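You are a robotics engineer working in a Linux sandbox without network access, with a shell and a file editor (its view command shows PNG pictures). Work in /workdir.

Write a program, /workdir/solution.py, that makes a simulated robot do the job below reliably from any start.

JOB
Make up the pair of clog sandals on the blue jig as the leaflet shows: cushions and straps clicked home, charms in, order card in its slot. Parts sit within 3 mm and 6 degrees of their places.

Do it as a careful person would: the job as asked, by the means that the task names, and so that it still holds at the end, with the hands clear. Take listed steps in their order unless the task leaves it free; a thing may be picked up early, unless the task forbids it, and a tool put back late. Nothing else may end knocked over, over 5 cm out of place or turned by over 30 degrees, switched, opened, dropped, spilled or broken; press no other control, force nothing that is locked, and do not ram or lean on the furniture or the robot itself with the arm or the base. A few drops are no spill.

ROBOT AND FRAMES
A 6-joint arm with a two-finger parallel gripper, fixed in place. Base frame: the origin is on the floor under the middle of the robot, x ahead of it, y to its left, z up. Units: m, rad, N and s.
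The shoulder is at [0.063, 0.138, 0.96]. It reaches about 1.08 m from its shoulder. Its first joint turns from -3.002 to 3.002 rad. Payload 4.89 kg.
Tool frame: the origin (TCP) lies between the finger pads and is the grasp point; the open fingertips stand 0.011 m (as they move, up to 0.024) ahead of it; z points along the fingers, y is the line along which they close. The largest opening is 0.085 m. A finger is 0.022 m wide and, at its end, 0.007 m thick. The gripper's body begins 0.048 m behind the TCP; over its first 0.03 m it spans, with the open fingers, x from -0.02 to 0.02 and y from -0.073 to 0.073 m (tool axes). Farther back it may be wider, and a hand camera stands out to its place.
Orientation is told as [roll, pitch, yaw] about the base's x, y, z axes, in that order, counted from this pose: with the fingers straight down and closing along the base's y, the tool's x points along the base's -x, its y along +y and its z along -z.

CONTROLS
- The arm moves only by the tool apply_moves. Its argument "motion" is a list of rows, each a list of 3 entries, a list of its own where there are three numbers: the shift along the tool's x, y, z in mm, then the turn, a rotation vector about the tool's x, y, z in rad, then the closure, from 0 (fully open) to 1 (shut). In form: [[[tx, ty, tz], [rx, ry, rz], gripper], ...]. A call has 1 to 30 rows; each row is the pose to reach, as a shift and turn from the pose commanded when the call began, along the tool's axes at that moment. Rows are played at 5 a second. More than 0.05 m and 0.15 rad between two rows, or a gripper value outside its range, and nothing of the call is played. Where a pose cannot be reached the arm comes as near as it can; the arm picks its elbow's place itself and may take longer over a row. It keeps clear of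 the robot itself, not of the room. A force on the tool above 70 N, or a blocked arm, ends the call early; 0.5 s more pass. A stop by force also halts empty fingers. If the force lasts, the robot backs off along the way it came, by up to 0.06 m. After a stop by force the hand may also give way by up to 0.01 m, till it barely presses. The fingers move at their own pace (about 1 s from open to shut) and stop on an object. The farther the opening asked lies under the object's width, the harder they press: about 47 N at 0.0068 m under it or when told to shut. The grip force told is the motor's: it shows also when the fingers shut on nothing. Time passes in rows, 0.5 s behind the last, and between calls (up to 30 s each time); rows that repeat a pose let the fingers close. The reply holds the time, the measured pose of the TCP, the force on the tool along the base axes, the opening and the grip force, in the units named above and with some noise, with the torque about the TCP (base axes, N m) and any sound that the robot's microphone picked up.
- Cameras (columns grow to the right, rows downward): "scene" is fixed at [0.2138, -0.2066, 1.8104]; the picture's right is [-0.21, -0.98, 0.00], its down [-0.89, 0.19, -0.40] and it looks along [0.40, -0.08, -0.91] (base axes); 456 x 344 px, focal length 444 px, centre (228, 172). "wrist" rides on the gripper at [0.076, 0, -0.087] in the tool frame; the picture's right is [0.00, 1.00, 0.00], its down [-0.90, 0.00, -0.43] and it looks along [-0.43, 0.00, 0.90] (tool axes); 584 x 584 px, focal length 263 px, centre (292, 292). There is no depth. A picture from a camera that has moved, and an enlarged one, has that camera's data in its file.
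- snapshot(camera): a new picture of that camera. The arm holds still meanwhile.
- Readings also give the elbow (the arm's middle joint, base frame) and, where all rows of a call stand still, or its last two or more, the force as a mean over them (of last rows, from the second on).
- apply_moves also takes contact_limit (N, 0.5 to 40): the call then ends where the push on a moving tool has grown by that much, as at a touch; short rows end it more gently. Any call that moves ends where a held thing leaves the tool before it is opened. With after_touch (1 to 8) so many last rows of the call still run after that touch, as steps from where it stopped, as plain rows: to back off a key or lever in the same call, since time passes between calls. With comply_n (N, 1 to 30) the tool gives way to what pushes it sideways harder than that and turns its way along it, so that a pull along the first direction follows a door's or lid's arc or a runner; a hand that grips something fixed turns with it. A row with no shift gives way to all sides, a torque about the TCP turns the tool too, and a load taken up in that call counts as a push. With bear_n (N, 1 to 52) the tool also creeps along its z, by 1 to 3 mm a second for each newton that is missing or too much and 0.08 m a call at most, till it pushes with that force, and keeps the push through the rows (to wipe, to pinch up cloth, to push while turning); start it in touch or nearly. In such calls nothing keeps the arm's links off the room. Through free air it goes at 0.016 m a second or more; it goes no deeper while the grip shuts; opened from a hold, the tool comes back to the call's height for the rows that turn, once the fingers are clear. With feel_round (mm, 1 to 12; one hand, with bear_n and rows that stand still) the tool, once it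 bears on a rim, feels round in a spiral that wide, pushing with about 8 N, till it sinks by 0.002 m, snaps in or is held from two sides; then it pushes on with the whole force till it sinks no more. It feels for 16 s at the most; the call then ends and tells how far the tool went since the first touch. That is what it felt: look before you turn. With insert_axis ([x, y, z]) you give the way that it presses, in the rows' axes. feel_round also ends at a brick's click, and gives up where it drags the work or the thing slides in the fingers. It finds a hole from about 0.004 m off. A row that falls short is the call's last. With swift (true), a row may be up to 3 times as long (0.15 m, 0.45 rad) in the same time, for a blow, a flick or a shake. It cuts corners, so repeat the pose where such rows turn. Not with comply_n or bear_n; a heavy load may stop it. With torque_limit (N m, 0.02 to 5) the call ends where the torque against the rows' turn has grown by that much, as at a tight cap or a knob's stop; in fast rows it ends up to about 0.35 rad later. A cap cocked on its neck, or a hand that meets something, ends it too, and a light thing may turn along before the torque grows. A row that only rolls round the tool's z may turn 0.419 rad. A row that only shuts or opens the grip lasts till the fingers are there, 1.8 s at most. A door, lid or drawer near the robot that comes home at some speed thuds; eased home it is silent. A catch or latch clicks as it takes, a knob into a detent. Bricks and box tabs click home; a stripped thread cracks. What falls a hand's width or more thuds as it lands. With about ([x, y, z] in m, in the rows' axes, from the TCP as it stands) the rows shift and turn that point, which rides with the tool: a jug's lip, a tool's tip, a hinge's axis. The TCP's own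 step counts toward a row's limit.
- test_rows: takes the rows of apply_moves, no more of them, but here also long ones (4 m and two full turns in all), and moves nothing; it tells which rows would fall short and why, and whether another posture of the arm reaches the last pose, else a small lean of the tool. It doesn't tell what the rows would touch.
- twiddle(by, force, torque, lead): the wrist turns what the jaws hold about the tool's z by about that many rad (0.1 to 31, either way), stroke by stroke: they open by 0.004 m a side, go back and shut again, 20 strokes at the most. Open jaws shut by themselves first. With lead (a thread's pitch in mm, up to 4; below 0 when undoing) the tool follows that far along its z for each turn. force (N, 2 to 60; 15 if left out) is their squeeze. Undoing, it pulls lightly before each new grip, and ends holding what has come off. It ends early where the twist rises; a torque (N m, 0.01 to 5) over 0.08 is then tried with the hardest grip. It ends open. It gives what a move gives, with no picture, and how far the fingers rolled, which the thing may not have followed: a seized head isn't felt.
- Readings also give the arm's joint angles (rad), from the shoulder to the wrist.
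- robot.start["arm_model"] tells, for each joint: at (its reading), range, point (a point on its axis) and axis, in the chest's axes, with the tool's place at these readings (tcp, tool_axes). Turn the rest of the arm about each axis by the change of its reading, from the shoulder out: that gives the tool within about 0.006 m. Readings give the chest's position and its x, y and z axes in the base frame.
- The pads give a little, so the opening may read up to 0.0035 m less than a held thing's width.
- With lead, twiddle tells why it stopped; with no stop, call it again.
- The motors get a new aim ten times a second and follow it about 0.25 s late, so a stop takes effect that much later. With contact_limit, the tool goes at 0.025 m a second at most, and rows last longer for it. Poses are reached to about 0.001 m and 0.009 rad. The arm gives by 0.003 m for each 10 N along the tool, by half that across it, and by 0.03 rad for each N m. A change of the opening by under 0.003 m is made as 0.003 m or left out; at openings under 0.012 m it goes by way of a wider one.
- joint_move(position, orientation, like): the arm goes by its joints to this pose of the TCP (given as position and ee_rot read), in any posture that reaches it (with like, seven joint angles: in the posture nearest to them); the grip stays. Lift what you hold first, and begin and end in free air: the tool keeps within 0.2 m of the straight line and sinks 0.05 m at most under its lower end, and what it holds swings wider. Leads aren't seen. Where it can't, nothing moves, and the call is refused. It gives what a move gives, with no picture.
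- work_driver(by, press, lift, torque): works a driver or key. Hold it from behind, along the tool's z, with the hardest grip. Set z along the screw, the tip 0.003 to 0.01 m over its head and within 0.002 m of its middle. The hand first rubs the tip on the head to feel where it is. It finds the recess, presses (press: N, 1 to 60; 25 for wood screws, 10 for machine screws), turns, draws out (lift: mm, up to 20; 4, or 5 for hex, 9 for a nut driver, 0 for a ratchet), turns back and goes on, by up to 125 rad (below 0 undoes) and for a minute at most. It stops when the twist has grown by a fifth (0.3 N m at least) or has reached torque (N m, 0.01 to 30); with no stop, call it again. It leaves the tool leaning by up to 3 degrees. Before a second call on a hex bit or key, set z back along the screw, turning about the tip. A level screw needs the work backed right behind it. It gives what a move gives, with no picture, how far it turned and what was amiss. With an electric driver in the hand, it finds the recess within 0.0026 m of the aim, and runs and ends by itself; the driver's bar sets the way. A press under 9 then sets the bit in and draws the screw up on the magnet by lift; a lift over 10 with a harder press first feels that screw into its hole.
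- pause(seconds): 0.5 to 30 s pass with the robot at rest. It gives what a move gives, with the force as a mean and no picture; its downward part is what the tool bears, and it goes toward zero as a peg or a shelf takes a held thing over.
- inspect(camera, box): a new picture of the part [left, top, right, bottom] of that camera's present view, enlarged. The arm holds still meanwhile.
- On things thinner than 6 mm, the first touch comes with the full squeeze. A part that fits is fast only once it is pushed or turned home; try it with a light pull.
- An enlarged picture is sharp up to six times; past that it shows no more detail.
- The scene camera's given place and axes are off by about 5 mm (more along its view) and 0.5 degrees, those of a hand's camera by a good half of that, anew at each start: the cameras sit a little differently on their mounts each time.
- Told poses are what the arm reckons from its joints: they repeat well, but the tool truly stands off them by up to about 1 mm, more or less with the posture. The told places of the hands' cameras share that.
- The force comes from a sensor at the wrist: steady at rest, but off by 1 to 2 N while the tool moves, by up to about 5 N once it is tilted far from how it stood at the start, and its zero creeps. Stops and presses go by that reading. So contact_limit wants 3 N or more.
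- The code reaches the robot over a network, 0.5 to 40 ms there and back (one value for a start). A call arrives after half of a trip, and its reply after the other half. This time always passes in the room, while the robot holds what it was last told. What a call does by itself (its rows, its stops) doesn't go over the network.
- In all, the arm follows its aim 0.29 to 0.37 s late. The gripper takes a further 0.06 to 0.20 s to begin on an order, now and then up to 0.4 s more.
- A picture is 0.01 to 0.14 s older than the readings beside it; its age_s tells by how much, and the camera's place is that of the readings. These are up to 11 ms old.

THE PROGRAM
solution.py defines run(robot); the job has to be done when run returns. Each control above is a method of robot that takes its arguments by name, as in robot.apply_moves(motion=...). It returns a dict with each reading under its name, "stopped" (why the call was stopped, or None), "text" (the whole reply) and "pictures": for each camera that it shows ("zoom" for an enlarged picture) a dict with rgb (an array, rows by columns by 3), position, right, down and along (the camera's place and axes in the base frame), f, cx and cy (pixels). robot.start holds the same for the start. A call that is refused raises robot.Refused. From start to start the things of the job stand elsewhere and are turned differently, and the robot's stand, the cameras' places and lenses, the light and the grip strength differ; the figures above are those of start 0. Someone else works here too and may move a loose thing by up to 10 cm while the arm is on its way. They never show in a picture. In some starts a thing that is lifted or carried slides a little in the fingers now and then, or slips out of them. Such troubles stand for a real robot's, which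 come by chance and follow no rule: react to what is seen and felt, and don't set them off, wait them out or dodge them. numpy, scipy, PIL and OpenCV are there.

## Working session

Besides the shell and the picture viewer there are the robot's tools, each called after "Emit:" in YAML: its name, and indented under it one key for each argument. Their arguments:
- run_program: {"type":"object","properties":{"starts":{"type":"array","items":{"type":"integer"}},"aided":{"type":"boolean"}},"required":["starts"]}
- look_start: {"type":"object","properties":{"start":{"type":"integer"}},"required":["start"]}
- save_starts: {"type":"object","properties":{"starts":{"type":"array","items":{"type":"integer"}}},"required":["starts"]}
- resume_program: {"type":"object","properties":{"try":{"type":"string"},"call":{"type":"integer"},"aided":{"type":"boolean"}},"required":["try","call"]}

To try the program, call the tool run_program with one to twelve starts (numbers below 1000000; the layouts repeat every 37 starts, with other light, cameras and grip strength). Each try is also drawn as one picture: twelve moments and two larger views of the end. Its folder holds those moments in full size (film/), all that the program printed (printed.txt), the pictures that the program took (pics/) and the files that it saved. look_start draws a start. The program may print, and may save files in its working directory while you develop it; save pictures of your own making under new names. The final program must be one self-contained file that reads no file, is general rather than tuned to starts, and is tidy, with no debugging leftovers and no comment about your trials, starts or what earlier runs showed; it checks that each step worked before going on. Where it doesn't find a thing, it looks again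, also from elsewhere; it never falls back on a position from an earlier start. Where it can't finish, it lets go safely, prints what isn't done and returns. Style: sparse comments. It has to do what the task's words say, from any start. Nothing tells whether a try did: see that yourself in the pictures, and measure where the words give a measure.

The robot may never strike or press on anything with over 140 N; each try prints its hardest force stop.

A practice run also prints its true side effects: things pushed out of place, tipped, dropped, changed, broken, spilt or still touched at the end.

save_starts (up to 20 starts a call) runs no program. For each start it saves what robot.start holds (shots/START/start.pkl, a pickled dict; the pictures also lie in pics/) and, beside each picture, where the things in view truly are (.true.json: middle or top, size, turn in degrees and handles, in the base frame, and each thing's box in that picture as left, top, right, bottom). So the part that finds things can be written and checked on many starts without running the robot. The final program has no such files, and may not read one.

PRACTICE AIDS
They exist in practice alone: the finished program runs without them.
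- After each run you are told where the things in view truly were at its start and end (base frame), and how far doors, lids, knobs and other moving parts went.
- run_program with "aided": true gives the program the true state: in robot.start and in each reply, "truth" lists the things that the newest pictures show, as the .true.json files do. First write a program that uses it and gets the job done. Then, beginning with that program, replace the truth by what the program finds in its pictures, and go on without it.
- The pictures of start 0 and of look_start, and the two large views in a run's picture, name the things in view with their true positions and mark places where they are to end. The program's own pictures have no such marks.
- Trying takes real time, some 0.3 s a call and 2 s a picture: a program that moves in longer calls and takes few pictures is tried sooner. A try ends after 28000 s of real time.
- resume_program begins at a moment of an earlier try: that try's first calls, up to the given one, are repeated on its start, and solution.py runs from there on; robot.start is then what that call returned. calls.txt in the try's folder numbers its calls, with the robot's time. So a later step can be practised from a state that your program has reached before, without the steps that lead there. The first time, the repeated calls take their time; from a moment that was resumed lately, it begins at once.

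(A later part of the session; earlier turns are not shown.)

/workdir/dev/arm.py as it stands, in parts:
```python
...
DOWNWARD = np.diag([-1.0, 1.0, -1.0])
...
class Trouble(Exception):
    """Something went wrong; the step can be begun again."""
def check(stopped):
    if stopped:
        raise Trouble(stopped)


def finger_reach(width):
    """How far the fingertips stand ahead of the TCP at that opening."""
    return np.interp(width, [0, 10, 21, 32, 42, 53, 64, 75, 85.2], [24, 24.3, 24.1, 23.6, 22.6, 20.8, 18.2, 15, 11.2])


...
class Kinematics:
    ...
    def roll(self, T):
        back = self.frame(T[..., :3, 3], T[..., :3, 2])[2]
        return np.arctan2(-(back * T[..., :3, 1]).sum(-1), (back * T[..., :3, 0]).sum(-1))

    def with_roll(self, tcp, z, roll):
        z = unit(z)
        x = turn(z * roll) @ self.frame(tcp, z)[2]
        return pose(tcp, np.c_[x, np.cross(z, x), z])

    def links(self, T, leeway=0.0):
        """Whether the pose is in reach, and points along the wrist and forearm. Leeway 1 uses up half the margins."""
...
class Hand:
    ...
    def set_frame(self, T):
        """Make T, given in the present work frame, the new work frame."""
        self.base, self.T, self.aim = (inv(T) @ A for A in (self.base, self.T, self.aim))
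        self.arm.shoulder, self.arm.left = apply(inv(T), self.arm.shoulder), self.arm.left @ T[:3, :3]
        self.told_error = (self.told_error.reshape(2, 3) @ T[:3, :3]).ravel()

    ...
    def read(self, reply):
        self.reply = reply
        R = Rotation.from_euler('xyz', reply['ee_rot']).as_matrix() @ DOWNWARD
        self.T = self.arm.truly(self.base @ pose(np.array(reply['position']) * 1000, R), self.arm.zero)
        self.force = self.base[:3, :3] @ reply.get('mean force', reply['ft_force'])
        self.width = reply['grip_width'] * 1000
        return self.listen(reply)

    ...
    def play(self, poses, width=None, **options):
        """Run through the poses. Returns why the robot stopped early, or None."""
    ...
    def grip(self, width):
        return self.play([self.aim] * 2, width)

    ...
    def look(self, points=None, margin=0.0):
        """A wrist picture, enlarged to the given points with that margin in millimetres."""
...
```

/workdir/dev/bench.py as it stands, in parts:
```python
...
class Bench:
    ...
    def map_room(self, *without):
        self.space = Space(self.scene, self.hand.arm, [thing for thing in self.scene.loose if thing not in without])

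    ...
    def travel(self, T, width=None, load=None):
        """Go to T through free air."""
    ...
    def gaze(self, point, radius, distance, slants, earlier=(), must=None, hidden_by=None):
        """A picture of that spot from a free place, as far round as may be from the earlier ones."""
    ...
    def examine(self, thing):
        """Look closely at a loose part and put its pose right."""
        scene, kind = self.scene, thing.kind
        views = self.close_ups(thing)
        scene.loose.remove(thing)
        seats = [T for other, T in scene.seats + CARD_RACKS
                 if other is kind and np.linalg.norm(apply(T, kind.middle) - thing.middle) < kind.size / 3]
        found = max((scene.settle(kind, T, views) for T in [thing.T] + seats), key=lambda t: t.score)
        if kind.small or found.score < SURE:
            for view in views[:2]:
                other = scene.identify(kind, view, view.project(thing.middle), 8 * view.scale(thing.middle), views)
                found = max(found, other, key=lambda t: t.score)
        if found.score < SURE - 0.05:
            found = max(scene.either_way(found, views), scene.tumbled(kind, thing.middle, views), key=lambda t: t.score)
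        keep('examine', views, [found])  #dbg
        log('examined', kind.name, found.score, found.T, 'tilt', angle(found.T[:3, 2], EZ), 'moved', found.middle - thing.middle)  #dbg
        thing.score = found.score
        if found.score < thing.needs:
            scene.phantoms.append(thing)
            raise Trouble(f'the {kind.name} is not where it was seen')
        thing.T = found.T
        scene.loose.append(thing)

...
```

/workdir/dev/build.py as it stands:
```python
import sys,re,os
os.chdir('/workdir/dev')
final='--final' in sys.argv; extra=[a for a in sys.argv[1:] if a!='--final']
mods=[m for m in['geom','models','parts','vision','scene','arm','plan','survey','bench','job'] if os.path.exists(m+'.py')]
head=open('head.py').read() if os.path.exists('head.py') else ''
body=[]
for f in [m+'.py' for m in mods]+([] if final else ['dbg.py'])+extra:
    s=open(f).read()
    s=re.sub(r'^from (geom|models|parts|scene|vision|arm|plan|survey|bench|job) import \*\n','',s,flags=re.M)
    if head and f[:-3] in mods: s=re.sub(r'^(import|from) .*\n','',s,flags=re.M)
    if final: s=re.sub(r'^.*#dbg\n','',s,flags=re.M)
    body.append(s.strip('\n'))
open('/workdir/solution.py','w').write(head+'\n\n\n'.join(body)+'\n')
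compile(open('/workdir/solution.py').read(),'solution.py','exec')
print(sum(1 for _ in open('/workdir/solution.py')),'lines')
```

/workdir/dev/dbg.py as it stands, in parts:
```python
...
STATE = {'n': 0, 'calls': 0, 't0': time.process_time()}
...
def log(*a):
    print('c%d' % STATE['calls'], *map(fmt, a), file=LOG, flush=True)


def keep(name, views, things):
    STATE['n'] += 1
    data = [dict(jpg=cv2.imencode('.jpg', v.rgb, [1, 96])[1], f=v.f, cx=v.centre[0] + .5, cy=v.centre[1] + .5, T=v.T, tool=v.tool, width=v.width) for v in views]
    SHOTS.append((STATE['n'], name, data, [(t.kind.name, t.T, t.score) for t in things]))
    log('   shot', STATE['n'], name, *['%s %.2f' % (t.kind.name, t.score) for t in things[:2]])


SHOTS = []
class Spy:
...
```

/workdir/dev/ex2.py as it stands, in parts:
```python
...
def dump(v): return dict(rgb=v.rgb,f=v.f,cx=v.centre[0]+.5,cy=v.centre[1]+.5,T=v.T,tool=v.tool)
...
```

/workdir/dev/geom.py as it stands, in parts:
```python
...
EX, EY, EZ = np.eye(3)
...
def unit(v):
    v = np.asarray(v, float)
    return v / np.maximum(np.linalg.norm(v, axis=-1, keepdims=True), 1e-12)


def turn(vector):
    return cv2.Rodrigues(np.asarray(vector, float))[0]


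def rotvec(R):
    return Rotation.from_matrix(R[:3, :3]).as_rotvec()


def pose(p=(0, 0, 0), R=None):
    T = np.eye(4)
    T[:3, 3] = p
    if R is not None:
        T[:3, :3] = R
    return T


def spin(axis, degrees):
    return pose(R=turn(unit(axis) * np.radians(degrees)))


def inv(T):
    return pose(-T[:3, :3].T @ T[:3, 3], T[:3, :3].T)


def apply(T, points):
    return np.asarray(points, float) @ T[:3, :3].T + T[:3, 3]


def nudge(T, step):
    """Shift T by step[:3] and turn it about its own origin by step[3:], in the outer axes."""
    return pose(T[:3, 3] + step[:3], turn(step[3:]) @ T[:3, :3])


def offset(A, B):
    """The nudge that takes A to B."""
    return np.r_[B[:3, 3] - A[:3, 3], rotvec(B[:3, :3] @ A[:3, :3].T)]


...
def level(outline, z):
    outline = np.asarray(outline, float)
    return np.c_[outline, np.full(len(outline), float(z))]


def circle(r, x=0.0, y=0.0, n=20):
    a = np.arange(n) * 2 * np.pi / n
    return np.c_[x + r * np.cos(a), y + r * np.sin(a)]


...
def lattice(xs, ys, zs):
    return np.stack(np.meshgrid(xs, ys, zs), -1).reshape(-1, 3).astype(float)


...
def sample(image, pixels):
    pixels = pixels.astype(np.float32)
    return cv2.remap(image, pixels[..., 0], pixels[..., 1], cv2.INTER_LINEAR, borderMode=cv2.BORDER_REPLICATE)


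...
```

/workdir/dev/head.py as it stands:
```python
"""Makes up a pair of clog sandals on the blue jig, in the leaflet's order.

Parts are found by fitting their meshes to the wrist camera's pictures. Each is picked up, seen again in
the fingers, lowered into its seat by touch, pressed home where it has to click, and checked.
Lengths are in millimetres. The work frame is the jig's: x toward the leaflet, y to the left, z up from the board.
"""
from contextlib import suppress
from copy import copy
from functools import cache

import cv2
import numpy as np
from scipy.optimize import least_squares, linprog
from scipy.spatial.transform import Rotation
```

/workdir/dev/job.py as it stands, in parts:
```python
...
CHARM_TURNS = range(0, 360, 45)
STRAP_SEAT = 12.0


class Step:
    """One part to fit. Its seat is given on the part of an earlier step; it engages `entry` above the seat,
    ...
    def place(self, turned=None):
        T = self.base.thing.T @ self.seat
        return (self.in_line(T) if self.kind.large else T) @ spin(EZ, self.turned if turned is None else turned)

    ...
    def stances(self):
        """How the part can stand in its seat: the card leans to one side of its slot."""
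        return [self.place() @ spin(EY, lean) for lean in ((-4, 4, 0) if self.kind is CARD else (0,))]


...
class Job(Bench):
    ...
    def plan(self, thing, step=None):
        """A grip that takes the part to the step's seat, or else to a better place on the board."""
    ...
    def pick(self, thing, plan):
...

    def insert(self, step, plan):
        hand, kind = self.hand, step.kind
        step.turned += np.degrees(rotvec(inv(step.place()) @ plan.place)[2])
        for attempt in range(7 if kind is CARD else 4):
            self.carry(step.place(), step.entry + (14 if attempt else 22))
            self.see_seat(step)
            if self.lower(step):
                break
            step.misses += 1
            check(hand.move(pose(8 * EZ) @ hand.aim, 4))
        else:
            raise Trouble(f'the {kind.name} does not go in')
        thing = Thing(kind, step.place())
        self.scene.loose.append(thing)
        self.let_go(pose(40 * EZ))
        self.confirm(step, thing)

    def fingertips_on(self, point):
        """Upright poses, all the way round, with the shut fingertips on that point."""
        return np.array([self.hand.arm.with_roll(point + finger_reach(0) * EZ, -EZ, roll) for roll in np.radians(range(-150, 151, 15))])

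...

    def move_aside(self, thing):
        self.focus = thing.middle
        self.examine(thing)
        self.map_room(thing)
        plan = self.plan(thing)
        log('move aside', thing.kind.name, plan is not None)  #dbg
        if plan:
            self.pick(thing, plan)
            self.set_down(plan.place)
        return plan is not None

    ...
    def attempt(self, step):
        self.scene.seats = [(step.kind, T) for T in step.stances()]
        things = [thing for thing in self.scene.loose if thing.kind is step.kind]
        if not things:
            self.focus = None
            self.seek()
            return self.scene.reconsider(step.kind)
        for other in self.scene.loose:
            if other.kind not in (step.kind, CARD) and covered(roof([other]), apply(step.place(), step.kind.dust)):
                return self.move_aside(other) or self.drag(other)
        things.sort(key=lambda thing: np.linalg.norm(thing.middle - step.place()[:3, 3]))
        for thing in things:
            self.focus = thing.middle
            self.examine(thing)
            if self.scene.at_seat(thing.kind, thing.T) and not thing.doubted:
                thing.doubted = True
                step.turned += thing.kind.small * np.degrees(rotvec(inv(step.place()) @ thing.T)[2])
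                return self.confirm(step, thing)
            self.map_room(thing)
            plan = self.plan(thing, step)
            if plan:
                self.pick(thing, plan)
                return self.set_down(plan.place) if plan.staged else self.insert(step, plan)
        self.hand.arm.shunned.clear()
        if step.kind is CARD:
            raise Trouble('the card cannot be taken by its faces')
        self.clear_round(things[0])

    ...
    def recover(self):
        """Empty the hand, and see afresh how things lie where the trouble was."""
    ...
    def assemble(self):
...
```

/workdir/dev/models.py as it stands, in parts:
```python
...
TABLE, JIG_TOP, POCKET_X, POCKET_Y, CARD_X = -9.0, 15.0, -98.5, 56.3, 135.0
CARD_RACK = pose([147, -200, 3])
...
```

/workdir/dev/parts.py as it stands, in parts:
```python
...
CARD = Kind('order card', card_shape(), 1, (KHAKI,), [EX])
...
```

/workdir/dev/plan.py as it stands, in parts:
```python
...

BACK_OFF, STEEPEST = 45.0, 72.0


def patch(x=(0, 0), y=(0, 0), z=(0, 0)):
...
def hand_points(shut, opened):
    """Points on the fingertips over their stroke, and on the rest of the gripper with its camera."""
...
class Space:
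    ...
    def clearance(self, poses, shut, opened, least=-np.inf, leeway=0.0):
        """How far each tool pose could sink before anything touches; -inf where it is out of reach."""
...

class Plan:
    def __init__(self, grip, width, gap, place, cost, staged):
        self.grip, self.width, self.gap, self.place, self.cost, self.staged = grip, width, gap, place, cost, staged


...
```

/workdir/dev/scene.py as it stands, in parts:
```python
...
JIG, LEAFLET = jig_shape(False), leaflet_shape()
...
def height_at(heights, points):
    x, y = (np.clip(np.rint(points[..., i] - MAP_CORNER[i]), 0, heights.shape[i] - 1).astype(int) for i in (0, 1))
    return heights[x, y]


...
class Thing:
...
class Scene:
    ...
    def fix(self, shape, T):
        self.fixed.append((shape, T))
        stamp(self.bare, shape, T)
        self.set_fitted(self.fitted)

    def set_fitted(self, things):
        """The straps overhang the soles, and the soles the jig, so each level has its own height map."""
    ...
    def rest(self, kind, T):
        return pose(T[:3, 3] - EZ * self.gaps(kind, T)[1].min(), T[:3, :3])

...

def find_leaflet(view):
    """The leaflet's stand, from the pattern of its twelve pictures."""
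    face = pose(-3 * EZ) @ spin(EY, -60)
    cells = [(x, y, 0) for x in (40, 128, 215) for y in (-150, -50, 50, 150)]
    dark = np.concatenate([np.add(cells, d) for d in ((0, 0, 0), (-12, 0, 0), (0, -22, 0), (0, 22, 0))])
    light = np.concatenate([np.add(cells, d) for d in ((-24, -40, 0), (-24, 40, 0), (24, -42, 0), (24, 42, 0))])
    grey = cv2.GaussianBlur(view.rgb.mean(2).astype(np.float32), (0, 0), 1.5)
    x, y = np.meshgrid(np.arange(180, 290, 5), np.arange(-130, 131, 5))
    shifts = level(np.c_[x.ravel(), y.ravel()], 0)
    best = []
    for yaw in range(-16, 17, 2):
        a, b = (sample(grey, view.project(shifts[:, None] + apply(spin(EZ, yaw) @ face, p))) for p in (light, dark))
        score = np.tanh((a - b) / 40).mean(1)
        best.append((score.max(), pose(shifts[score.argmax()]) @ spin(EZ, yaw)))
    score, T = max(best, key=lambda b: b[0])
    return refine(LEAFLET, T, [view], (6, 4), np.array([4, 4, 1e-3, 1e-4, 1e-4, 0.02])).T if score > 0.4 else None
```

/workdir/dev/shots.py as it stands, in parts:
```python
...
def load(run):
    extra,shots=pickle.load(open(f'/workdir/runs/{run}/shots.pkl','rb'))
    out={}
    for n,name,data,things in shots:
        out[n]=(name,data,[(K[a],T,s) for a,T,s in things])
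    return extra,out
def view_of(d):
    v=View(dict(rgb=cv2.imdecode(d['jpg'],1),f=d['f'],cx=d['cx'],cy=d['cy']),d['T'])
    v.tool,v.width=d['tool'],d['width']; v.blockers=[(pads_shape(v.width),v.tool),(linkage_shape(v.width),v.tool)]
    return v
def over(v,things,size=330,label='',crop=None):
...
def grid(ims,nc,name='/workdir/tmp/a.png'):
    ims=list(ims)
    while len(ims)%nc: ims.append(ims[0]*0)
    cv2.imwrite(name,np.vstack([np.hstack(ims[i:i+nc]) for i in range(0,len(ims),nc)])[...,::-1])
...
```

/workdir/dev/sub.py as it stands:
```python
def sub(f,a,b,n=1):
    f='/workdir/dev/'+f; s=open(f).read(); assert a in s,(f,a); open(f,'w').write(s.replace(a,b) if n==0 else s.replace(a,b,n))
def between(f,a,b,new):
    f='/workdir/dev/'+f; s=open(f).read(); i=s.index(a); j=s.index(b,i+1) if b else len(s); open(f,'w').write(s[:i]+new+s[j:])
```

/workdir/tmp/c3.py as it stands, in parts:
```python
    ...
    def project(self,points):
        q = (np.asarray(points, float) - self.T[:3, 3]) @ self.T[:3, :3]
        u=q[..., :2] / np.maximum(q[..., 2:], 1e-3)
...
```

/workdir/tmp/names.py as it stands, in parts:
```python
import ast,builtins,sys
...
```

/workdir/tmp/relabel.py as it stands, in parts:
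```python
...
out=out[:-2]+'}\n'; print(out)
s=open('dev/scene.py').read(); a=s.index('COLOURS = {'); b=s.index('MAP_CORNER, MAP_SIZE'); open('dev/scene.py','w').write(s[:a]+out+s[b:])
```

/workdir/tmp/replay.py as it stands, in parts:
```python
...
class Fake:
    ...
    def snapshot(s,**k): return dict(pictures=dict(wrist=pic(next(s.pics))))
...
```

```bash
cd /workdir; cat > tmp/cards.py <<'E'
import sys; sys.path.insert(0,'/workdir/dev')
from shots import *
ims=[]
for run,ns in (('031_start152',(148,154,160)),('031_start148',(168,174)),('031_start156',(144,))):
    e,S=load(run)
    for n in ns:
        name,data,things=S[n]
        for d in data:
            v=view_of(d); k,T,_=things[0]
            ims.append(over(v,[],300,'%s %d eye x %.0f'%(run[4:],n,apply(inv(T),v.T[:3,3])[0]),(apply(T,k.middle),42)))
grid(ims,4)
E
OMP_NUM_THREADS=1 python3 tmp/cards.py
```

```text
(no output)
```

View /workdir/tmp/a.png

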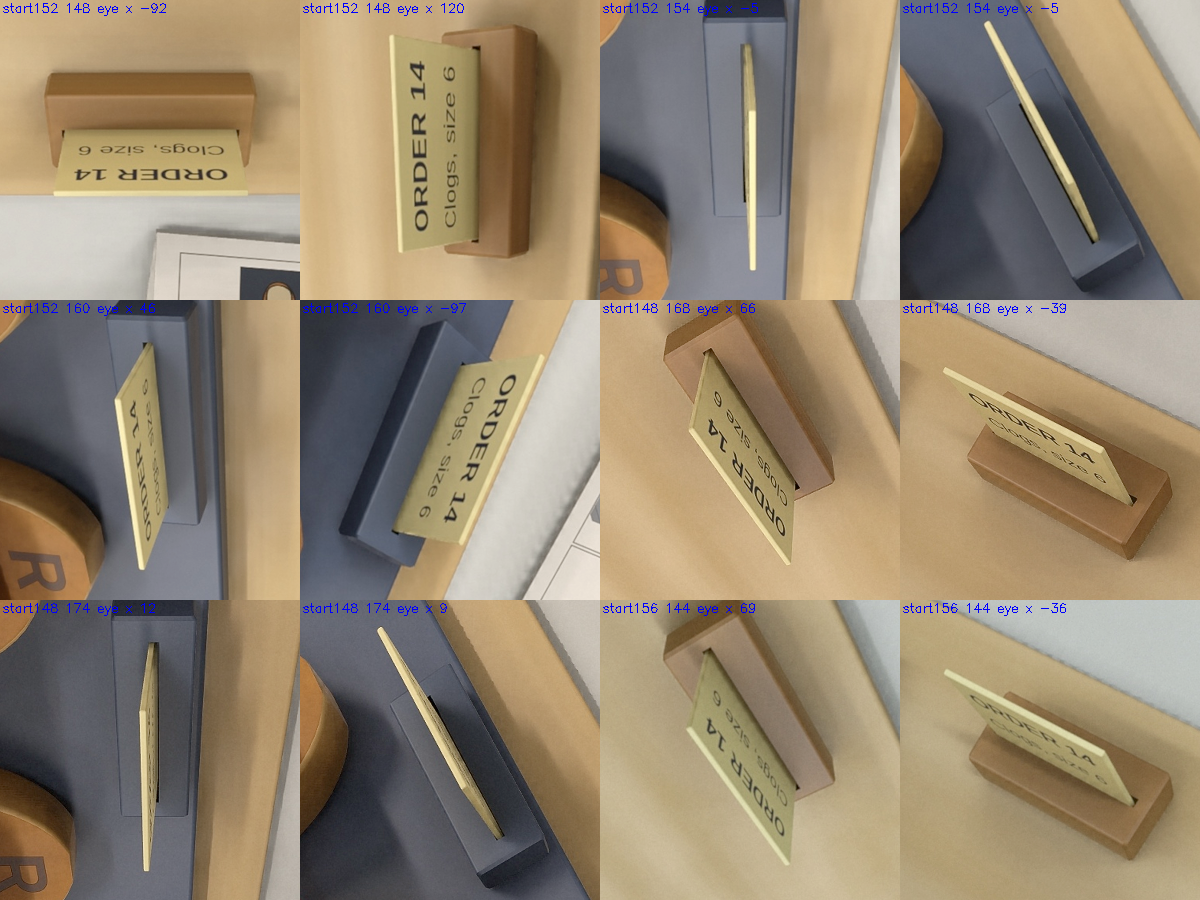

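```bash
cd /workdir/dev; mkdir -p ../tmp/v031 && cp *.py ../tmp/v031/; cat > e1.py <<'E'
from sub import *
sub('scene.py','def find_leaflet(view):','''def heading_up(T, views):
    """The card's pose, turned in its own plane so that the printed heading lies at its top."""
    middle, heading = pose(CARD.middle), lattice([0], range(-18, 19), range(32, 40))
    turned = [T @ middle @ spin(EX, degrees) @ inv(middle) for degrees in range(0, 360, 90)]
    return min(turned, key=lambda P: sum(sample(view.tone, view.project(apply(P, heading)[None])).mean() for view in views))


def find_leaflet(view):''')
sub('bench.py','''        keep('examine', views, [found])  #dbg''','''        if kind is CARD and found.T[2, 2] < 0.95:
            found.T = heading_up(found.T, views)
        keep('examine', views, [found])  #dbg''')
sub('plan.py',"BACK_OFF, STEEPEST = 45.0, 72.0\n","BACK_OFF, STEEPEST = 45.0, 72.0\nSCOOP_WIDTH, SCOOP_DEPTH = 14.0, 5.0\n")
sub('plan.py','class Plan:','''def scoop_for(space, edge, outward):
    """A slanting tool pose with the lower fingertip under a card's edge, or None if there is no room for one."""
    R = turn(EZ * np.arctan2(outward[1], outward[0])) @ turn(EY * np.radians(52))
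    T = pose(edge, R) @ pose([-SCOOP_WIDTH / 2, 0, finger_reach(SCOOP_WIDTH) - SCOOP_DEPTH], DOWNWARD)
    poses = np.array([T @ spin(EZ, 90), T @ spin(EZ, -90)])
    shifts = (-3 * outward, 14 * outward, 14 * outward + 25 * EZ, 50 * EZ)
    room = np.min([space.clearance(pose(shift) @ poses, SCOOP_WIDTH, SCOOP_WIDTH) for shift in shifts], 0)
    return min(poses[room > -1], key=lambda P: abs(space.arm.roll(P)), default=None)


class Plan:''')
sub('job.py','STRAP_SEAT = 12.0\n','''STRAP_SEAT = 12.0
# Free stretches of the board's edge, each with its outward direction.
BRIMS = [(np.array([-179.5, y, 0]), -EX) for y in (-390, -300, 300, 390)] + [(np.array([-90, -439.7, 0]), -EY)]
''')
sub('job.py','''    def insert(self, step, plan):
        hand, kind = self.hand, step.kind
        step.turned += np.degrees(rotvec(inv(step.place()) @ plan.place)[2])''','''    def insert(self, step, place):
        hand, kind = self.hand, step.kind
        step.turned += np.degrees(rotvec(inv(step.place()) @ place)[2])''')
sub('job.py','self.insert(step, plan)','self.insert(step, plan.place)')
sub('job.py','''    def fingertips_on(self, point):
        """Upright poses, all the way round, with the shut fingertips on that point."""
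        return np.array([self.hand.arm.with_roll(point + finger_reach(0) * EZ, -EZ, roll) for roll in np.radians(range(-150, 151, 15))])''',
'''    def fingertips_on(self, point):
        """Upright poses, all the way round, with the fingertips on that point."""
        return np.array([self.hand.arm.with_roll(point + finger_reach(0) * EZ, -EZ, roll) for roll in np.radians(range(-150, 151, 15))])''')
sub('job.py','''    def move_aside(self, thing):''','''    def slide_card(self, thing):
        """Slide the fallen card with two fingertips, toward where its top juts out over the board's edge."""
        hand, space, middle, points = self.hand, self.space, thing.middle, apply(thing.T, CARD.dust)
        goals = [(edge - 8 * out, out) for edge, out in BRIMS if scoop_for(space, edge + 14 * out, out) is not None]
        if not goals or height_at(space.heights, points).max() < TABLE / 2:
            raise Trouble('the card cannot be taken by its faces')
        goal, out = min(goals, key=lambda goal: np.linalg.norm(goal[0] - middle))
        way, top = (goal - middle) * [1, 1, 0], thing.T[:3, 2]
        twist = np.arctan2(np.cross(top, out)[2], top @ out)
        shifts = [shift for length in (30, 60, 120) for shift in level(circle(length, n=16), 0)] + [way]
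        moves = [np.r_[shift, EZ * np.clip(twist, -most, most)] for shift in shifts for most in (np.linalg.norm(shift) / 70 + 0.3, 0)
                 if np.linalg.norm(shift) < (230 if middle[2] < 3 else 70)]
        poses = self.fingertips_on(middle + EZ)
        for move in sorted(moves, key=lambda move: np.linalg.norm(way - move[:3]) + 50 * abs(twist - move[5]) + 15 * self.dice.random()):
            path = [nudge(pose(middle), k * move) @ pose(-middle) for k in np.linspace(0, 1, 29)]
            rise = max((height_at(space.maps[0], apply(P, points)) - points[:, 2]).max() for P in path[8:])
            if rise > 1.5 or height_at(space.heights, middle + move[:3]) < TABLE / 2:
                continue
            for width in (22, 8):
                room = np.min([space.clearance(P @ poses, width, width) for P in path], 0)
                if room.max() > -0.5:
                    T = min(poses[room > -0.5], key=lambda P: abs(hand.arm.roll(P)))
                    self.travel(pose(20 * EZ) @ T, width)
                    hand.move(pose(-5 * EZ) @ T, 2, contact_limit=3)
                    log('slide card', move[:3], move[5] * 57.3, 'width', width, 'touch', offset(T, hand.T)[:3])  #dbg
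                    hand.play([P @ hand.aim for P in path], bear_n=4)
                    log('   slid', offset(T, hand.T)[:3], hand.force, hand.reply['stopped'])  #dbg
                    thing.T = self.scene.rest(CARD, path[-1] @ thing.T)
                    self.focus = thing.middle
                    return check(hand.move(pose(30 * EZ) @ hand.aim, 8))
        raise Trouble('the card cannot be slid')

    def rescue_card(self, step, thing):
        """Take a fallen card by its faces where its top edge stands free, and fit it."""
        hand, outward = self.hand, unit(thing.T[:3, 2] * [1, 1, 0])
        T = scoop_for(self.space, apply(thing.T, 45 * EZ) - 0.8 * EZ, outward)
        if T is None:
            return self.slide_card(thing)
        self.travel(pose(14 * outward + 25 * EZ) @ T, SCOOP_WIDTH)
        if hand.move(pose(14 * outward - 1.5 * EZ) @ T, 2, contact_limit=3):
            hand.move(pose(0.8 * EZ) @ hand.aim)
        hand.move(pose(-17 * outward) @ hand.aim, 2, contact_limit=6)
        log('scoop', offset(T, hand.T)[:3], hand.force, hand.reply['stopped'])  #dbg
        hand.grip(0)
        log('   shut', hand.width, hand.force, hand.reply['stopped'])  #dbg
        holds = [pose((finger_reach(0) + 45 - SCOOP_DEPTH) * EZ) @ spin(EX, 180) @ spin(EZ, degrees) for degrees in (90, -90)]
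        self.held, self.source = Thing(CARD, min(holds, key=lambda H: abs(hand.arm.roll(step.place() @ inv(H))))), CARD_RACK
        self.scene.loose.remove(thing)
        check(hand.move(pose(50 * EZ) @ hand.aim, 4))
        log('   lifted', hand.width, hand.force)  #dbg
        self.insert(step, step.place())

    def move_aside(self, thing):''')
sub('job.py',"""            raise Trouble('the card cannot be taken by its faces')
        self.clear_round""","""            return self.rescue_card(step, things[0])
        self.clear_round""")
E
python3 e1.py && rm e1.py
cat > resume.py <<'E'

exec(open('/workdir/dev/resume_cfg.py').read())


class Restarted(Spy):
    def __getattr__(self, name):
        return self.first if name == 'start' else Spy.__getattr__(self, name)


def restore(robot, upto):
    spy = Restarted(robot)
    spy.first = pickle.load(open(f'/workdir/shots/{START}/start.pkl', 'rb'))
    extra = pickle.load(open(f'/workdir/runs/{RUN}_start{START}/shots.pkl', 'rb'))[0]
    job = Job(spy)
    hand, scene = job.hand, job.scene
    hand.set_frame(inv(extra['base']))
    hand.mount = extra['mount']
    hand.arm.zero = float(re.findall(r'zero (\S+)', open(f'/workdir/runs/{RUN}_start{START}/log.txt').read())[-1]) / 300
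    hand.rest(0.5)
    hand.aim, hand.asked = hand.T, hand.width
    hand.told_error = hand.look().told_error
    scene.board, scene.richness = extra['board'], extra['richness']
    scene.fix(LEAFLET, extra['leaflet'])
    for step in job.steps[:upto]:
        step.thing = Thing(step.kind, step.place())
    scene.set_fitted([step.thing for step in job.steps[:upto]])
    job.map_room()
    return job


def card_truth(job):
    r = job.hand.robot.robot.snapshot(camera='wrist')
    for t in (r['truth'] if isinstance(r['truth'], list) else r['truth']['things']):
        if 'card' in t['name']:
            log('   TRUTH', apply(job.hand.base, np.array(t['centre']) * 1000), 'yaw', t['yaw'] + np.degrees(rotvec(job.hand.base)[2]), 'tilt', t['tilt'])


def run(robot):
    job = restore(robot, -1)
    hand, scene, step = job.hand, job.scene, job.steps[-1]
    try:
        thing = Thing(CARD, CARD_RACK)
        for spot in SPOTS:
            log('#### drop at', spot)
            step.thing, step.tries, step.misses = None, 0, 0
            scene.set_fitted([t for t in scene.fitted if t.kind is not CARD])
            scene.loose, scene.phantoms, thing.doubted = [thing], [], False
            scene.seats = [(CARD, T) for T in step.stances()]
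            job.map_room()
            job.examine(thing)
            job.map_room(thing)
            job.pick(thing, job.plan(thing, step))
            T = pose(spot[:3]) @ spin(EZ, spot[3]) @ spin(EY, spot[4]) @ inv(job.held.T)
            job.travel(T, load=apply(job.held.T, CARD.dust))
            hand.grip(12)
            hand.rest(1.0)
            hand.grip(0)
            job.recover()
            plain_attempt = job.attempt
            job.assemble()
            thing = step.thing
            job.gaze(thing.middle, 30, 200, (30, 40))
            card_truth(job)
            keep('end', [hand.look(thing.points(), 10)], [thing])
    except Exception as trouble:
        print('Stopped:', trouble)
        import traceback; traceback.print_exc(file=sys.stdout)
    finally:
        log('cpu', time.process_time() - STATE['t0'])
        extra = dict(base=hand.base, mount=hand.mount, shoulder=hand.arm.shoulder, board=scene.board, richness=scene.richness, leaflet=scene.fixed[-1][1])
        pickle.dump((extra, SHOTS), open('shots.pkl', 'wb'))


def short_recheck(self, steps, plain=Job.recheck):
    plain(self, [s for s in steps if s.kind is CARD] if steps is self.steps else steps)


Job.recheck = short_recheck
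E
cat > resume_cfg.py <<'E'
RUN, START = '031', 152
SPOTS = [(147, -200, 28, 0, -4)]
E
cd ..; python3 dev/build.py --final; python3 tmp/names.py; python3 dev/build.py resume.py; grep "== order card" runs/031_start*/log.txt; sed -n '530,536p' runs/031_start152/calls.txt | cut -c1-150
```

```text
2337 lines
undefined set()
unused set() set()
2548 lines
runs/031_start148/log.txt:c595 == order card 1
runs/031_start150/log.txt:c714 == order card 1
runs/031_start152/log.txt:c534 == order card 1
runs/031_start154/log.txt:c586 == order card 1
runs/031_start156/log.txt:c539 == order card 1
runs/031_start158/log.txt:c594 == order card 1
runs/031_start160/log.txt:c733 == order card 1
runs/031_start162/log.txt:c585 == order card 1
530 969.1 s apply_moves
531 971.2 s apply_moves
532 972.5 s apply_moves
533 974.0 s apply_moves
534 974.0 s inspect
535 976.2 s apply_moves
536 976.3 s inspect
```

Emit:
save_starts:
  starts: [152,156,162]

```text
shots/152: start.pkl, pics/000_scene.true.json, pics/000_wrist.true.json
shots/156: start.pkl, pics/000_scene.true.json, pics/000_wrist.true.json
shots/162: start.pkl, pics/000_scene.true.json, pics/000_wrist.true.json
```

Emit:
resume_program:
  try: "031_start152"
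  call: 535
  aided: true

```text
start 152: the program ran to its end; ended at 1060 s after 56 calls; force stops 0; side effects: none; picture: runs/033_start152/film.png
truly, at the start (base frame, m): pinned heel tip middle [0.701, -0.01, 0.771], turned 29.0 degrees; clog heel middle [0.613, -0.061, 0.757], turned -105.0 degrees; left clog sole middle [0.58, -0.162, 0.769], turned -45.0 degrees; daisy charm middle [0.712, -0.305, 0.759], turned -6.0 degrees; daisy charm middle [0.696, 0.09, 0.75], turned 137.0 degrees; stud charm middle [0.781, -0.274, 0.75], turned -121.0 degrees; pinned heel tip middle [0.152, -0.449, 0.771], turned -45.0 degrees; clog heel middle [0.215, -0.512, 0.757], turned -45.0 degrees; right clog sole middle [0.313, -0.452, 0.769], turned -55.0 degrees; daisy charm middle [0.126, -0.546, 0.759], turned 115.0 degrees; daisy charm middle [0.098, -0.47, 0.759], turned 43.0 degrees; stud charm middle [0.07, -0.503, 0.759], turned -54.0 degrees; order card middle [0.421, -0.57, 0.774], turned -135.0 degrees; heel cushion middle [0.607, 0.069, 0.753], turned 80.0 degrees; heel cushion middle [0.116, -0.621, 0.75], turned 120.0 degrees; toe strap middle [0.731, -0.179, 0.764], turned 60.0 degrees
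truly, at the end (base frame, m): pinned heel tip middle [0.43, -0.216, 0.785], turned -45.0 degrees; clog heel middle [0.43, -0.216, 0.779], turned -45.0 degrees; left clog sole middle [0.492, -0.278, 0.783], turned -45.0 degrees; daisy charm middle [0.551, -0.322, 0.817], turned 0.0 degrees; daisy charm middle [0.456, -0.417, 0.817], turned -44.0 degrees; stud charm middle [0.512, -0.293, 0.827], turned 2.0 degrees; pinned heel tip middle [0.35, -0.295, 0.785], turned -45.0 degrees; clog heel middle [0.35, -0.295, 0.779], turned -44.0 degrees; right clog sole middle [0.412, -0.358, 0.783], turned -45.0 degrees; daisy charm middle [0.475, -0.398, 0.817], turned 90.0 degrees; daisy charm middle [0.532, -0.341, 0.817], turned 90.0 degrees; stud charm middle [0.427, -0.378, 0.827], turned -9.0 degrees; order card middle [0.556, -0.42, 0.787], turned -135.0 degrees; heel cushion middle [0.43, -0.216, 0.808], turned -45.0 degrees; heel cushion middle [0.351, -0.296, 0.808], turned 134.0 degrees; toe strap middle [0.541, -0.331, 0.795], turned -45.0 degrees
```

```bash
cd /workdir; grep -v "shot\|trace" runs/033_start152/log.txt | cut -c1-160
```

```text
c2 #### drop at (147, -200, 28, 0, -4)
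c6 examined order card 0.84 [147.7 -200.0 3.5]r[-0.0 -5.3 -0.0] tilt 5.34 moved [-1.4 0.0 0.4]
c6 plan direct cost 0.08 w 1.60 gap 6.00 short 0.00 slants 5.34 0.00 place [135.0 0.0 16.5]r[0.0 0.0 0.0]
c8 hover 1.00 [-0.1 0.1 -0.0] [0.0 0.2 0.2]
c10 gripped 1.50 of 1.60 force 35.10 [2.4 -1.0 0.3] None [-0.1 -0.4 -0.5]
c21 missing []
c21 == order card 1
c23 toes [0.4 -0.9]
c27 examined order card 0.87 [147.6 -199.4 3.0]r[0.4 -4.8 -0.0] tilt 4.85 moved [0.1 -0.5 0.1]
c27 plan direct cost 0.07 w 1.60 gap 6.00 short 0.00 slants 4.85 0.00 place [135.0 0.0 16.5]r[0.0 0.0 0.0]
c29 hover 0.69 [0.0 -0.1 0.0] [0.1 0.2 0.2]
c31 gripped 1.50 of 1.60 force 35.40 [0.0 -0.7 0.6] None [0.2 0.2 0.4]
c35 in hand 0.98 0.98 [-0.7 -0.0 0.0] [-0.1 0.4 0.1]
c37 refit jig 0.78 0.17 [0.2 0.1] -0.05 -> [0.2 0.1] -0.05
c43    landed 4 [-0.5 0.4 0.2] [0.2 -0.0 -0.1]
c44    lowered [0.0 -0.0 -0.4] short 0 [1.1 -0.9 0.2] stopped in row 20: the force on the tool changed by as much 
c47 refit order card 0.89 1.00 [0.2 0.7] -0.08 -> [135.4 0.7] -0.13
c49 toes [0.5 -0.8]
c52 refit order card 0.95 1.00 [0.1 0.5] -0.23 -> [135.3 0.6] -0.28
c54    TRUTH [135.4 0.6 39.0] yaw -90.03 tilt 0
c55 cpu 7.35
```

```bash
cd /workdir; cat > dev/resume_cfg.py <<'E'
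RUN, START = '031', 152
SPOTS = [(135, -190, 45, 10, 5), (140, -100, 70, -10, -3)]
E
python3 dev/build.py resume.py
```

```text
2548 lines
```

Emit:
resume_program:
  try: "031_start152"
  call: 535
  aided: true

```text
start 152: the program ran to its end; ended at 1628 s after 284 calls; force stops 9, the hardest at 75 N; side effects: none; picture: runs/034_start152/film.png
truly, at the start (base frame, m): pinned heel tip middle [0.701, -0.01, 0.771], turned 29.0 degrees; clog heel middle [0.613, -0.061, 0.757], turned -105.0 degrees; left clog sole middle [0.58, -0.162, 0.769], turned -45.0 degrees; daisy charm middle [0.712, -0.305, 0.759], turned -6.0 degrees; daisy charm middle [0.696, 0.09, 0.75], turned 137.0 degrees; stud charm middle [0.781, -0.274, 0.75], turned -121.0 degrees; pinned heel tip middle [0.152, -0.449, 0.771], turned -45.0 degrees; clog heel middle [0.215, -0.512, 0.757], turned -45.0 degrees; right clog sole middle [0.313, -0.452, 0.769], turned -55.0 degrees; daisy charm middle [0.126, -0.546, 0.759], turned 115.0 degrees; daisy charm middle [0.098, -0.47, 0.759], turned 43.0 degrees; stud charm middle [0.07, -0.503, 0.759], turned -54.0 degrees; order card middle [0.421, -0.57, 0.774], turned -135.0 degrees; heel cushion middle [0.607, 0.069, 0.753], turned 80.0 degrees; heel cushion middle [0.116, -0.621, 0.75], turned 120.0 degrees; toe strap middle [0.731, -0.179, 0.764], turned 60.0 degrees
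truly, at the end (base frame, m): left clog sole middle [0.493, -0.278, 0.783], turned -45.0 degrees; daisy charm middle [0.457, -0.416, 0.817], turned -44.0 degrees; pinned heel tip middle [0.351, -0.296, 0.785], turned -45.0 degrees; clog heel middle [0.351, -0.295, 0.779], turned -44.0 degrees; right clog sole middle [0.413, -0.357, 0.783], turned -45.0 degrees; order card middle [0.301, -0.396, 0.75], turned 44.0 degrees; heel cushion middle [0.351, -0.296, 0.808], turned 135.0 degrees; toe strap middle [0.466, -0.407, 0.795], turned -45.0 degrees; instep strap middle [0.513, -0.292, 0.8], turned 135.0 degrees; instep strap middle [0.428, -0.377, 0.8], turned 135.0 degrees; clog jig middle [0.46, -0.325, 0.763], turned -135.0 degrees; clog board middle [0.46, -0.325, 0.756], turned -135.0 degrees; clog leaflet middle [0.684, -0.549, 0.873], turned -141.0 degrees; number one cube middle [0.174, -0.788, 0.754], turned -133.0 degrees; number nine cube middle [0.218, -0.832, 0.754], turned -134.0 degrees
Stopped: the order card could not be fitted
Traceback (most recent call last):
  File "solution.py", line 2530, in run
    job.assemble()
    ~~~~~~~~~~~~^^
  File "solution.py", line 2337, in assemble
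    raise Trouble(f'the {step.name} could not be fitted')
<run_path>.Trouble: the order card could not be fitted
```

```bash
cd /workdir; d=$(ls -d runs/*_start152 | tail -1); echo $d; grep -v "shot\|trace\|toes\|missing \[\]\|hover\|plan direct\|refit\|landed" $d/log.txt | cut -c1-150 | head -70
```

```text
runs/034_start152
c2 #### drop at (135, -190, 45, 10, 5)
c6 examined order card 0.84 [147.8 -200.1 3.6]r[-0.0 -5.4 -0.0] tilt 5.40 moved [-1.4 -0.1 0.5]
c10 gripped 1.50 of 1.60 force 35.10 [1.3 -0.8 0.6] None [0.2 -0.1 0.1]
c21 == order card 1
c27 examined order card 0.68 [122.8 -186.2 15.4]r[-112.1 -25.0 -114.2] tilt 88.95 moved [-0.3 -0.6 -0.0]
c29 slide card [-42.4 42.4 0.0] 66.30 width 22 touch [0.6 -0.2 -0.2]
c30    slid [-42.1 42.2 -11.6] [3.0 -5.4 2.4] None
c31 == order card 2
c37 examined order card 0.75 [113.2 -178.6 10.4]r[-55.6 71.0 23.9] tilt 89.32 moved [26.0 -26.5 -4.5]
c39 slide card [-60.0 0.0 0.0] 66.30 width 22 touch [0.3 -0.6 4.7]
c40    slid [-58.6 0.5 -10.6] [2.8 0.3 2.7] None
c41 == order card 3
c47 examined order card 0.51 [110.8 -176.2 10.4]r[-49.5 -54.1 -119.4] tilt 58.96 moved [50.5 2.6 11.3]
c49 slide card [-55.4 23.0 0.0] 66.30 width 22 touch [0.4 0.4 -5.0]
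c50    slid [-55.1 23.0 -21.9] [2.3 -2.2 3.1] None
c51 == order card 4
c57 examined order card 0.02 [94.5 -161.5 29.5]r[-91.9 -92.3 -51.2] tilt 121.96 moved [32.8 -7.4 -3.5]
c57 TROUBLE the order card is not where it was seen
c66 == order card 6
c72 examined order card 0.72 [111.8 -179.7 10.0]r[-85.8 -71.4 -107.4] tilt 89.38 moved [-0.2 -0.4 0.2]
c74 slide card [-60.0 0.0 0.0] 66.30 width 22 touch [-0.6 -0.2 3.9]
c75    slid [-58.7 -0.3 -10.1] [3.9 1.1 4.5] None
c76 == order card 7
c82 examined order card 0.73 [110.3 -180.3 9.9]r[-84.9 -72.2 -104.5] tilt 90.32 moved [57.8 -0.1 -0.6]
c84 slide card [-60.0 0.0 0.0] 66.30 width 22 touch [0.1 -0.3 3.9]
c85    slid [-59.2 -0.2 -9.7] [2.6 -0.5 4.9] None
c86 == order card 8
c92 examined order card 0.47 [107.9 -177.8 9.0]r[-49.1 -62.2 -111.1] tilt 65.22 moved [50.6 3.0 8.7]
c92 TROUBLE the order card is not where it was seen
c98 == order card 10
c104 examined order card 0.73 [109.5 -181.7 9.1]r[-81.3 -72.4 -101.4] tilt 89.60 moved [-0.2 -0.2 -0.0]
c106 slide card [-60.0 0.0 0.0] 66.30 width 22 touch [0.5 0.1 3.9]
c107    slid [-59.0 0.7 -9.0] [3.8 0.8 4.7] None
c108 == order card 11
c114 examined order card 0.38 [127.0 -164.0 19.9]r[-5.9 -109.2 -28.6] tilt 107.55 moved [48.0 6.1 3.9]
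c114 TROUBLE the order card is not where it was seen
c120 == order card 13
c126 examined order card 0.71 [108.4 -182.0 9.0]r[-79.8 -72.7 -99.6] tilt 89.58 moved [-0.2 -0.1 0.4]
c128 slide card [-60.0 0.0 0.0] 66.30 width 22 touch [-0.7 0.3 3.1]
c129    slid [-59.1 -1.1 -9.0] [3.0 0.8 4.7] None
c130 == order card 14
c136 examined order card 0.04 [109.8 -159.6 6.0]r[-20.9 -100.5 -16.1] tilt 102.17 moved [32.0 10.4 -7.7]
c136 TROUBLE the order card is not where it was seen
c142 == order card 16
c148 examined order card 0.72 [107.3 -182.7 8.5]r[-78.2 -73.2 -97.0] tilt 89.81 moved [-0.8 -0.0 1.5]
c150 slide card [-60.0 0.0 0.0] 66.30 width 22 touch [0.2 0.3 3.5]
c151    slid [-58.9 0.8 -8.3] [4.0 1.6 4.6] None
c152 == order card 17
c158 examined order card 0.30 [103.5 -178.9 11.4]r[-28.7 -63.6 -113.4] tilt 57.52 moved [47.1 1.8 15.0]
c158 TROUBLE the order card is not where it was seen
c164 == order card 19
c170 examined order card 0.72 [106.7 -182.7 8.4]r[-77.1 -73.6 -95.9] tilt 89.79 moved [-0.0 0.0 0.5]
c172 slide card [-60.0 0.0 0.0] 66.30 width 22 touch [-0.3 -0.1 3.2]
c173    slid [-59.8 -0.5 -7.0] [3.1 -0.6 3.0] None
c174 == order card 20
c180 examined order card 0.88 [87.5 -171.9 1.7]r[-69.3 -69.8 -66.8] tilt 90.87 moved [32.5 12.2 -7.0]
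c182 slide card [-110.9 -45.9 0.0] 88.36 width 22 touch [-0.2 0.3 0.0]
c183    slid [-110.4 -46.5 0.1] [2.8 0.6 2.1] None
c184 == order card 21
c190 examined order card 0.86 [2.2 -193.8 1.0]r[-8.8 -89.6 -8.9] tilt 89.90 moved [4.1 5.9 -0.7]
c192 slide card [-55.4 23.0 0.0] 11.29 width 22 touch [0.1 -0.3 0.6]
c193    slid [-54.6 23.5 0.6] [2.8 0.1 2.6] None
c194 == order card 22
c200 examined order card 0.90 [-50.4 -166.4 1.4]r[-1.2 -89.8 0.1] tilt 89.80 moved [2.4 0.3 0.7]
c202 slide card [27.7 11.5 0.0] 0.66 width 22 touch [0.1 0.4 -0.1]
c203    slid [0.2 0.6 0.0] [1.3 0.1 0.8] stopped in row 3: the force on the tool passed its limit at 70 N (the readings are from after the stop); the 
c204 == order card 23
c210 examined order card 0.86 [-50.4 -166.6 0.9]r[-126.8 0.6 127.3] tilt 89.80 moved [-27.7 -11.7 -0.2]
c212 slide card [27.7 11.5 0.0] 0.52 width 22 touch [-0.1 -0.4 0.5]
c213    slid [3.1 1.4 0.4] [0.7 1.3 3.2] stopped in row 7: the force on the tool passed its limit at 70 N (the readings are from after the stop); the 
```

```bash
cd /workdir; d=runs/034_start152; grep -v "shot\|trace\|toes\|missing \[\]\|hover\|plan direct\|refit\|landed\|==" $d/log.txt | cut -c1-130 | tail -n +50 | head -14; awk '{n=substr($1,2)+0} n==193||n==202||n==203||n==213' $d/text.txt | cut -c1-900; grep "shot.*examine" $d/log.txt | awk '{printf "%s:%s ",$1,$3}'
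```

```text
c210 examined order card 0.86 [-50.4 -166.6 0.9]r[-126.8 0.6 127.3] tilt 89.80 moved [-27.7 -11.7 -0.2]
c212 slide card [27.7 11.5 0.0] 0.52 width 22 touch [-0.1 -0.4 0.5]
c213    slid [3.1 1.4 0.4] [0.7 1.3 3.2] stopped in row 7: the force on the tool passed its limit at 70 N (the readings are from a
c220 examined order card 0.86 [-49.1 -166.9 0.7]r[-126.0 0.8 128.2] tilt 89.03 moved [-26.4 -11.7 0.2]
c222 slide card [27.7 11.5 0.0] 0.51 width 22 touch [-0.1 -0.0 0.8]
c223    slid [1.6 0.5 0.3] [0.7 -0.6 1.7] stopped in row 5: the force on the tool passed its limit at 75 N (the readings are from 
c230 examined order card 0.88 [-49.2 -166.3 0.6]r[-0.7 -89.0 0.1] tilt 89.05 moved [-27.8 -10.9 -0.3]
c232 slide card [27.7 11.5 0.0] 0.44 width 22 touch [-0.0 -0.0 0.7]
c233    slid [0.2 0.2 0.8] [0.6 0.2 0.0] stopped in row 4: the force on the tool passed its limit at 70 N (the readings are from a
c240 examined order card 0.89 [-49.2 -166.6 0.8]r[-126.9 0.7 127.0] tilt 89.94 moved [-27.7 -11.8 -0.6]
c242 slide card [27.7 11.5 0.0] 0.62 width 22 touch [-0.2 -0.3 0.8]
c243    slid [1.7 1.4 0.9] [1.5 0.2 -0.4] stopped in row 6: the force on the tool passed its limit at 70 N (the readings are from 
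c250 examined order card 0.88 [-48.3 -166.3 0.7]r[-126.1 0.9 128.4] tilt 88.96 moved [-26.9 -11.3 0.3]
c252 slide card [27.7 11.5 0.0] 0.43 width 22 touch [0.0 -0.4 0.6]
c193 apply_moves {'bear_n': 4} 29 time_s: 1430.9 | position: [0.2896, -0.3896, 0.7746] | ee_rot: [0.002, -0.005, -1.129] | ft_force: [2.0, -1.9, 2.6] | moment: [0.12, 0.25, 0.01] | grip_width: 0.022 | grasp_force: 0.1 | 
c202 apply_moves {'contact_limit': 3} 13 time_s: 1448.8 | position: [0.2909, -0.3907, 0.7744] | ee_rot: [0.002, 0.003, -1.339] | ft_force: [1.2, -1.9, 0.3] | moment: [0.26, 0.18, 0.03] | grip_width: 0.022 | grasp_force: 0.0 | stopped in row 13: the force on the tool changed by as much as was asked; the commanded pose now lies on the row's line, as far along as the tool got
c203 apply_moves {'bear_n': 4} 29 time_s: 1449.9 | position: [0.2911, -0.3906, 0.7745] | ee_rot: [0.002, 0.003, -1.339] | ft_force: [1.0, -0.9, 0.8] | moment: [0.15, 0.15, 0.01] | grip_width: 0.022 | grasp_force: 0.1 | stops so far: 1, the hardest at 70 N | stopped in row 3: the force on the tool passed its limit at 70 N (the readings are from after the stop); the commanded pose is now the measured one
c213 apply_moves {'bear_n': 4} 29 time_s: 1472.2 | position: [0.2935, -0.3923, 0.7744] | ee_rot: [0.002, -0.002, -1.335] | ft_force: [1.4, 0.4, 3.2] | moment: [0.13, 0.24, 0.01] | grip_width: 0.0217 | grasp_force: 0.1 | stops so far: 2, the hardest at 70 N | stopped in row 7: the force on the tool passed its limit at 70 N (the readings are from after the stop); the commanded pose is now the measured one
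c6:1 c27:7 c37:11 c47:15 c57:19 c72:25 c82:29 c92:33 c104:38 c114:42 c126:47 c136:51 c148:56 c158:60 c170:65 c180:69 c190:73 c200:77 c210:81 c220:85 c230:89 c240:93 c250:97 c260:101 c270:105 c280:109 
```

```bash
cd /workdir; d=runs/034_start152; grep -n " 1448.8 s\| 1449.9 s" $d/calls.txt; head -3 $d/calls.txt; cat > dev/ex7.py <<'E'


def run(robot):
    job = restore(robot, -1)
    hand = job.hand
    log('at', hand.T, hand.force, 'roll', hand.arm.roll(hand.T))
    for edge, out in BRIMS:
        R = turn(EZ * np.arctan2(out[1], out[0])) @ turn(EY * np.radians(52))
        T = pose(edge + 14 * out, R) @ pose([-SCOOP_WIDTH / 2, 0, finger_reach(SCOOP_WIDTH) - SCOOP_DEPTH], DOWNWARD)
        poses = np.array([T @ spin(EZ, 90), T @ spin(EZ, -90)])
        log(edge, hand.arm.links(poses)[0].tolist(), job.space.clearance(poses, 14, 14), [job.space.over(h, poses, p) for h, p in zip(job.space.maps, hand_points(14, 14))])
    top = pose(25 * EZ) @ hand.T
    hand.move(top)
    for width, d in ((22, top[:3, 0]), (22, -top[:3, 0]), (22, top[:3, 1]), (22, -top[:3, 1]), (0, top[:3, 1]), (0, -top[:3, 1])):
        hand.grip(width)
        hand.move(pose(-30 * EZ) @ hand.aim, 2, contact_limit=3)
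        hand.move(pose(-1.0 * EZ) @ hand.aim)
        start, zero = hand.T, hand.force
        log('width', width, 'dir', d, 'touch', hand.T[:3, 3], hand.force)
        for i in range(4):
            s = hand.move(pose(d * [3, 3, 0]) @ hand.aim, 1, contact_limit=10)
            log('   ', offset(start, hand.T)[:3], hand.force, hand.width, (s or '')[:50])
        hand.move(pose(25 * EZ) @ hand.aim)
        card_truth(job)
E
python3 dev/build.py resume.py ex7.py
```

```text
737:737 1448.8 s apply_moves
738:738 1449.9 s apply_moves
1 2.9 s apply_moves
2 3.0 s snapshot
3 5.3 s apply_moves
2572 lines
```

Emit:
resume_program:
  try: "034_start152"
  call: 737
  aided: true

```text
start 152: the program ran to its end; ended at 1521 s after 57 calls; force stops 2, the hardest at 70 N; side effects: none; picture: runs/035_start152/film.png
truly, at the start (base frame, m): pinned heel tip middle [0.701, -0.01, 0.771], turned 29.0 degrees; clog heel middle [0.613, -0.061, 0.757], turned -105.0 degrees; left clog sole middle [0.58, -0.162, 0.769], turned -45.0 degrees; daisy charm middle [0.712, -0.305, 0.759], turned -6.0 degrees; daisy charm middle [0.696, 0.09, 0.75], turned 137.0 degrees; stud charm middle [0.781, -0.274, 0.75], turned -121.0 degrees; pinned heel tip middle [0.152, -0.449, 0.771], turned -45.0 degrees; clog heel middle [0.215, -0.512, 0.757], turned -45.0 degrees; right clog sole middle [0.313, -0.452, 0.769], turned -55.0 degrees; daisy charm middle [0.126, -0.546, 0.759], turned 115.0 degrees; daisy charm middle [0.098, -0.47, 0.759], turned 43.0 degrees; stud charm middle [0.07, -0.503, 0.759], turned -54.0 degrees; order card middle [0.421, -0.57, 0.774], turned -135.0 degrees; heel cushion middle [0.607, 0.069, 0.753], turned 80.0 degrees; heel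 cushion middle [0.116, -0.621, 0.75], turned 120.0 degrees; toe strap middle [0.731, -0.179, 0.764], turned 60.0 degrees
truly, at the end (base frame, m): left clog sole middle [0.493, -0.278, 0.783], turned -45.0 degrees; daisy charm middle [0.457, -0.416, 0.817], turned -44.0 degrees; pinned heel tip middle [0.351, -0.296, 0.785], turned -45.0 degrees; clog heel middle [0.351, -0.295, 0.779], turned -44.0 degrees; right clog sole middle [0.413, -0.357, 0.783], turned -45.0 degrees; order card middle [0.287, -0.39, 0.75], turned 45.0 degrees; heel cushion middle [0.351, -0.296, 0.808], turned 135.0 degrees; toe strap middle [0.466, -0.407, 0.795], turned -45.0 degrees; instep strap middle [0.428, -0.377, 0.8], turned 135.0 degrees; clog jig middle [0.46, -0.325, 0.763], turned -135.0 degrees; clog board middle [0.46, -0.325, 0.756], turned -135.0 degrees; number one cube middle [0.174, -0.788, 0.754], turned -133.0 degrees; clog leaflet middle [0.684, -0.549, 0.873], turned -141.0 degrees
```

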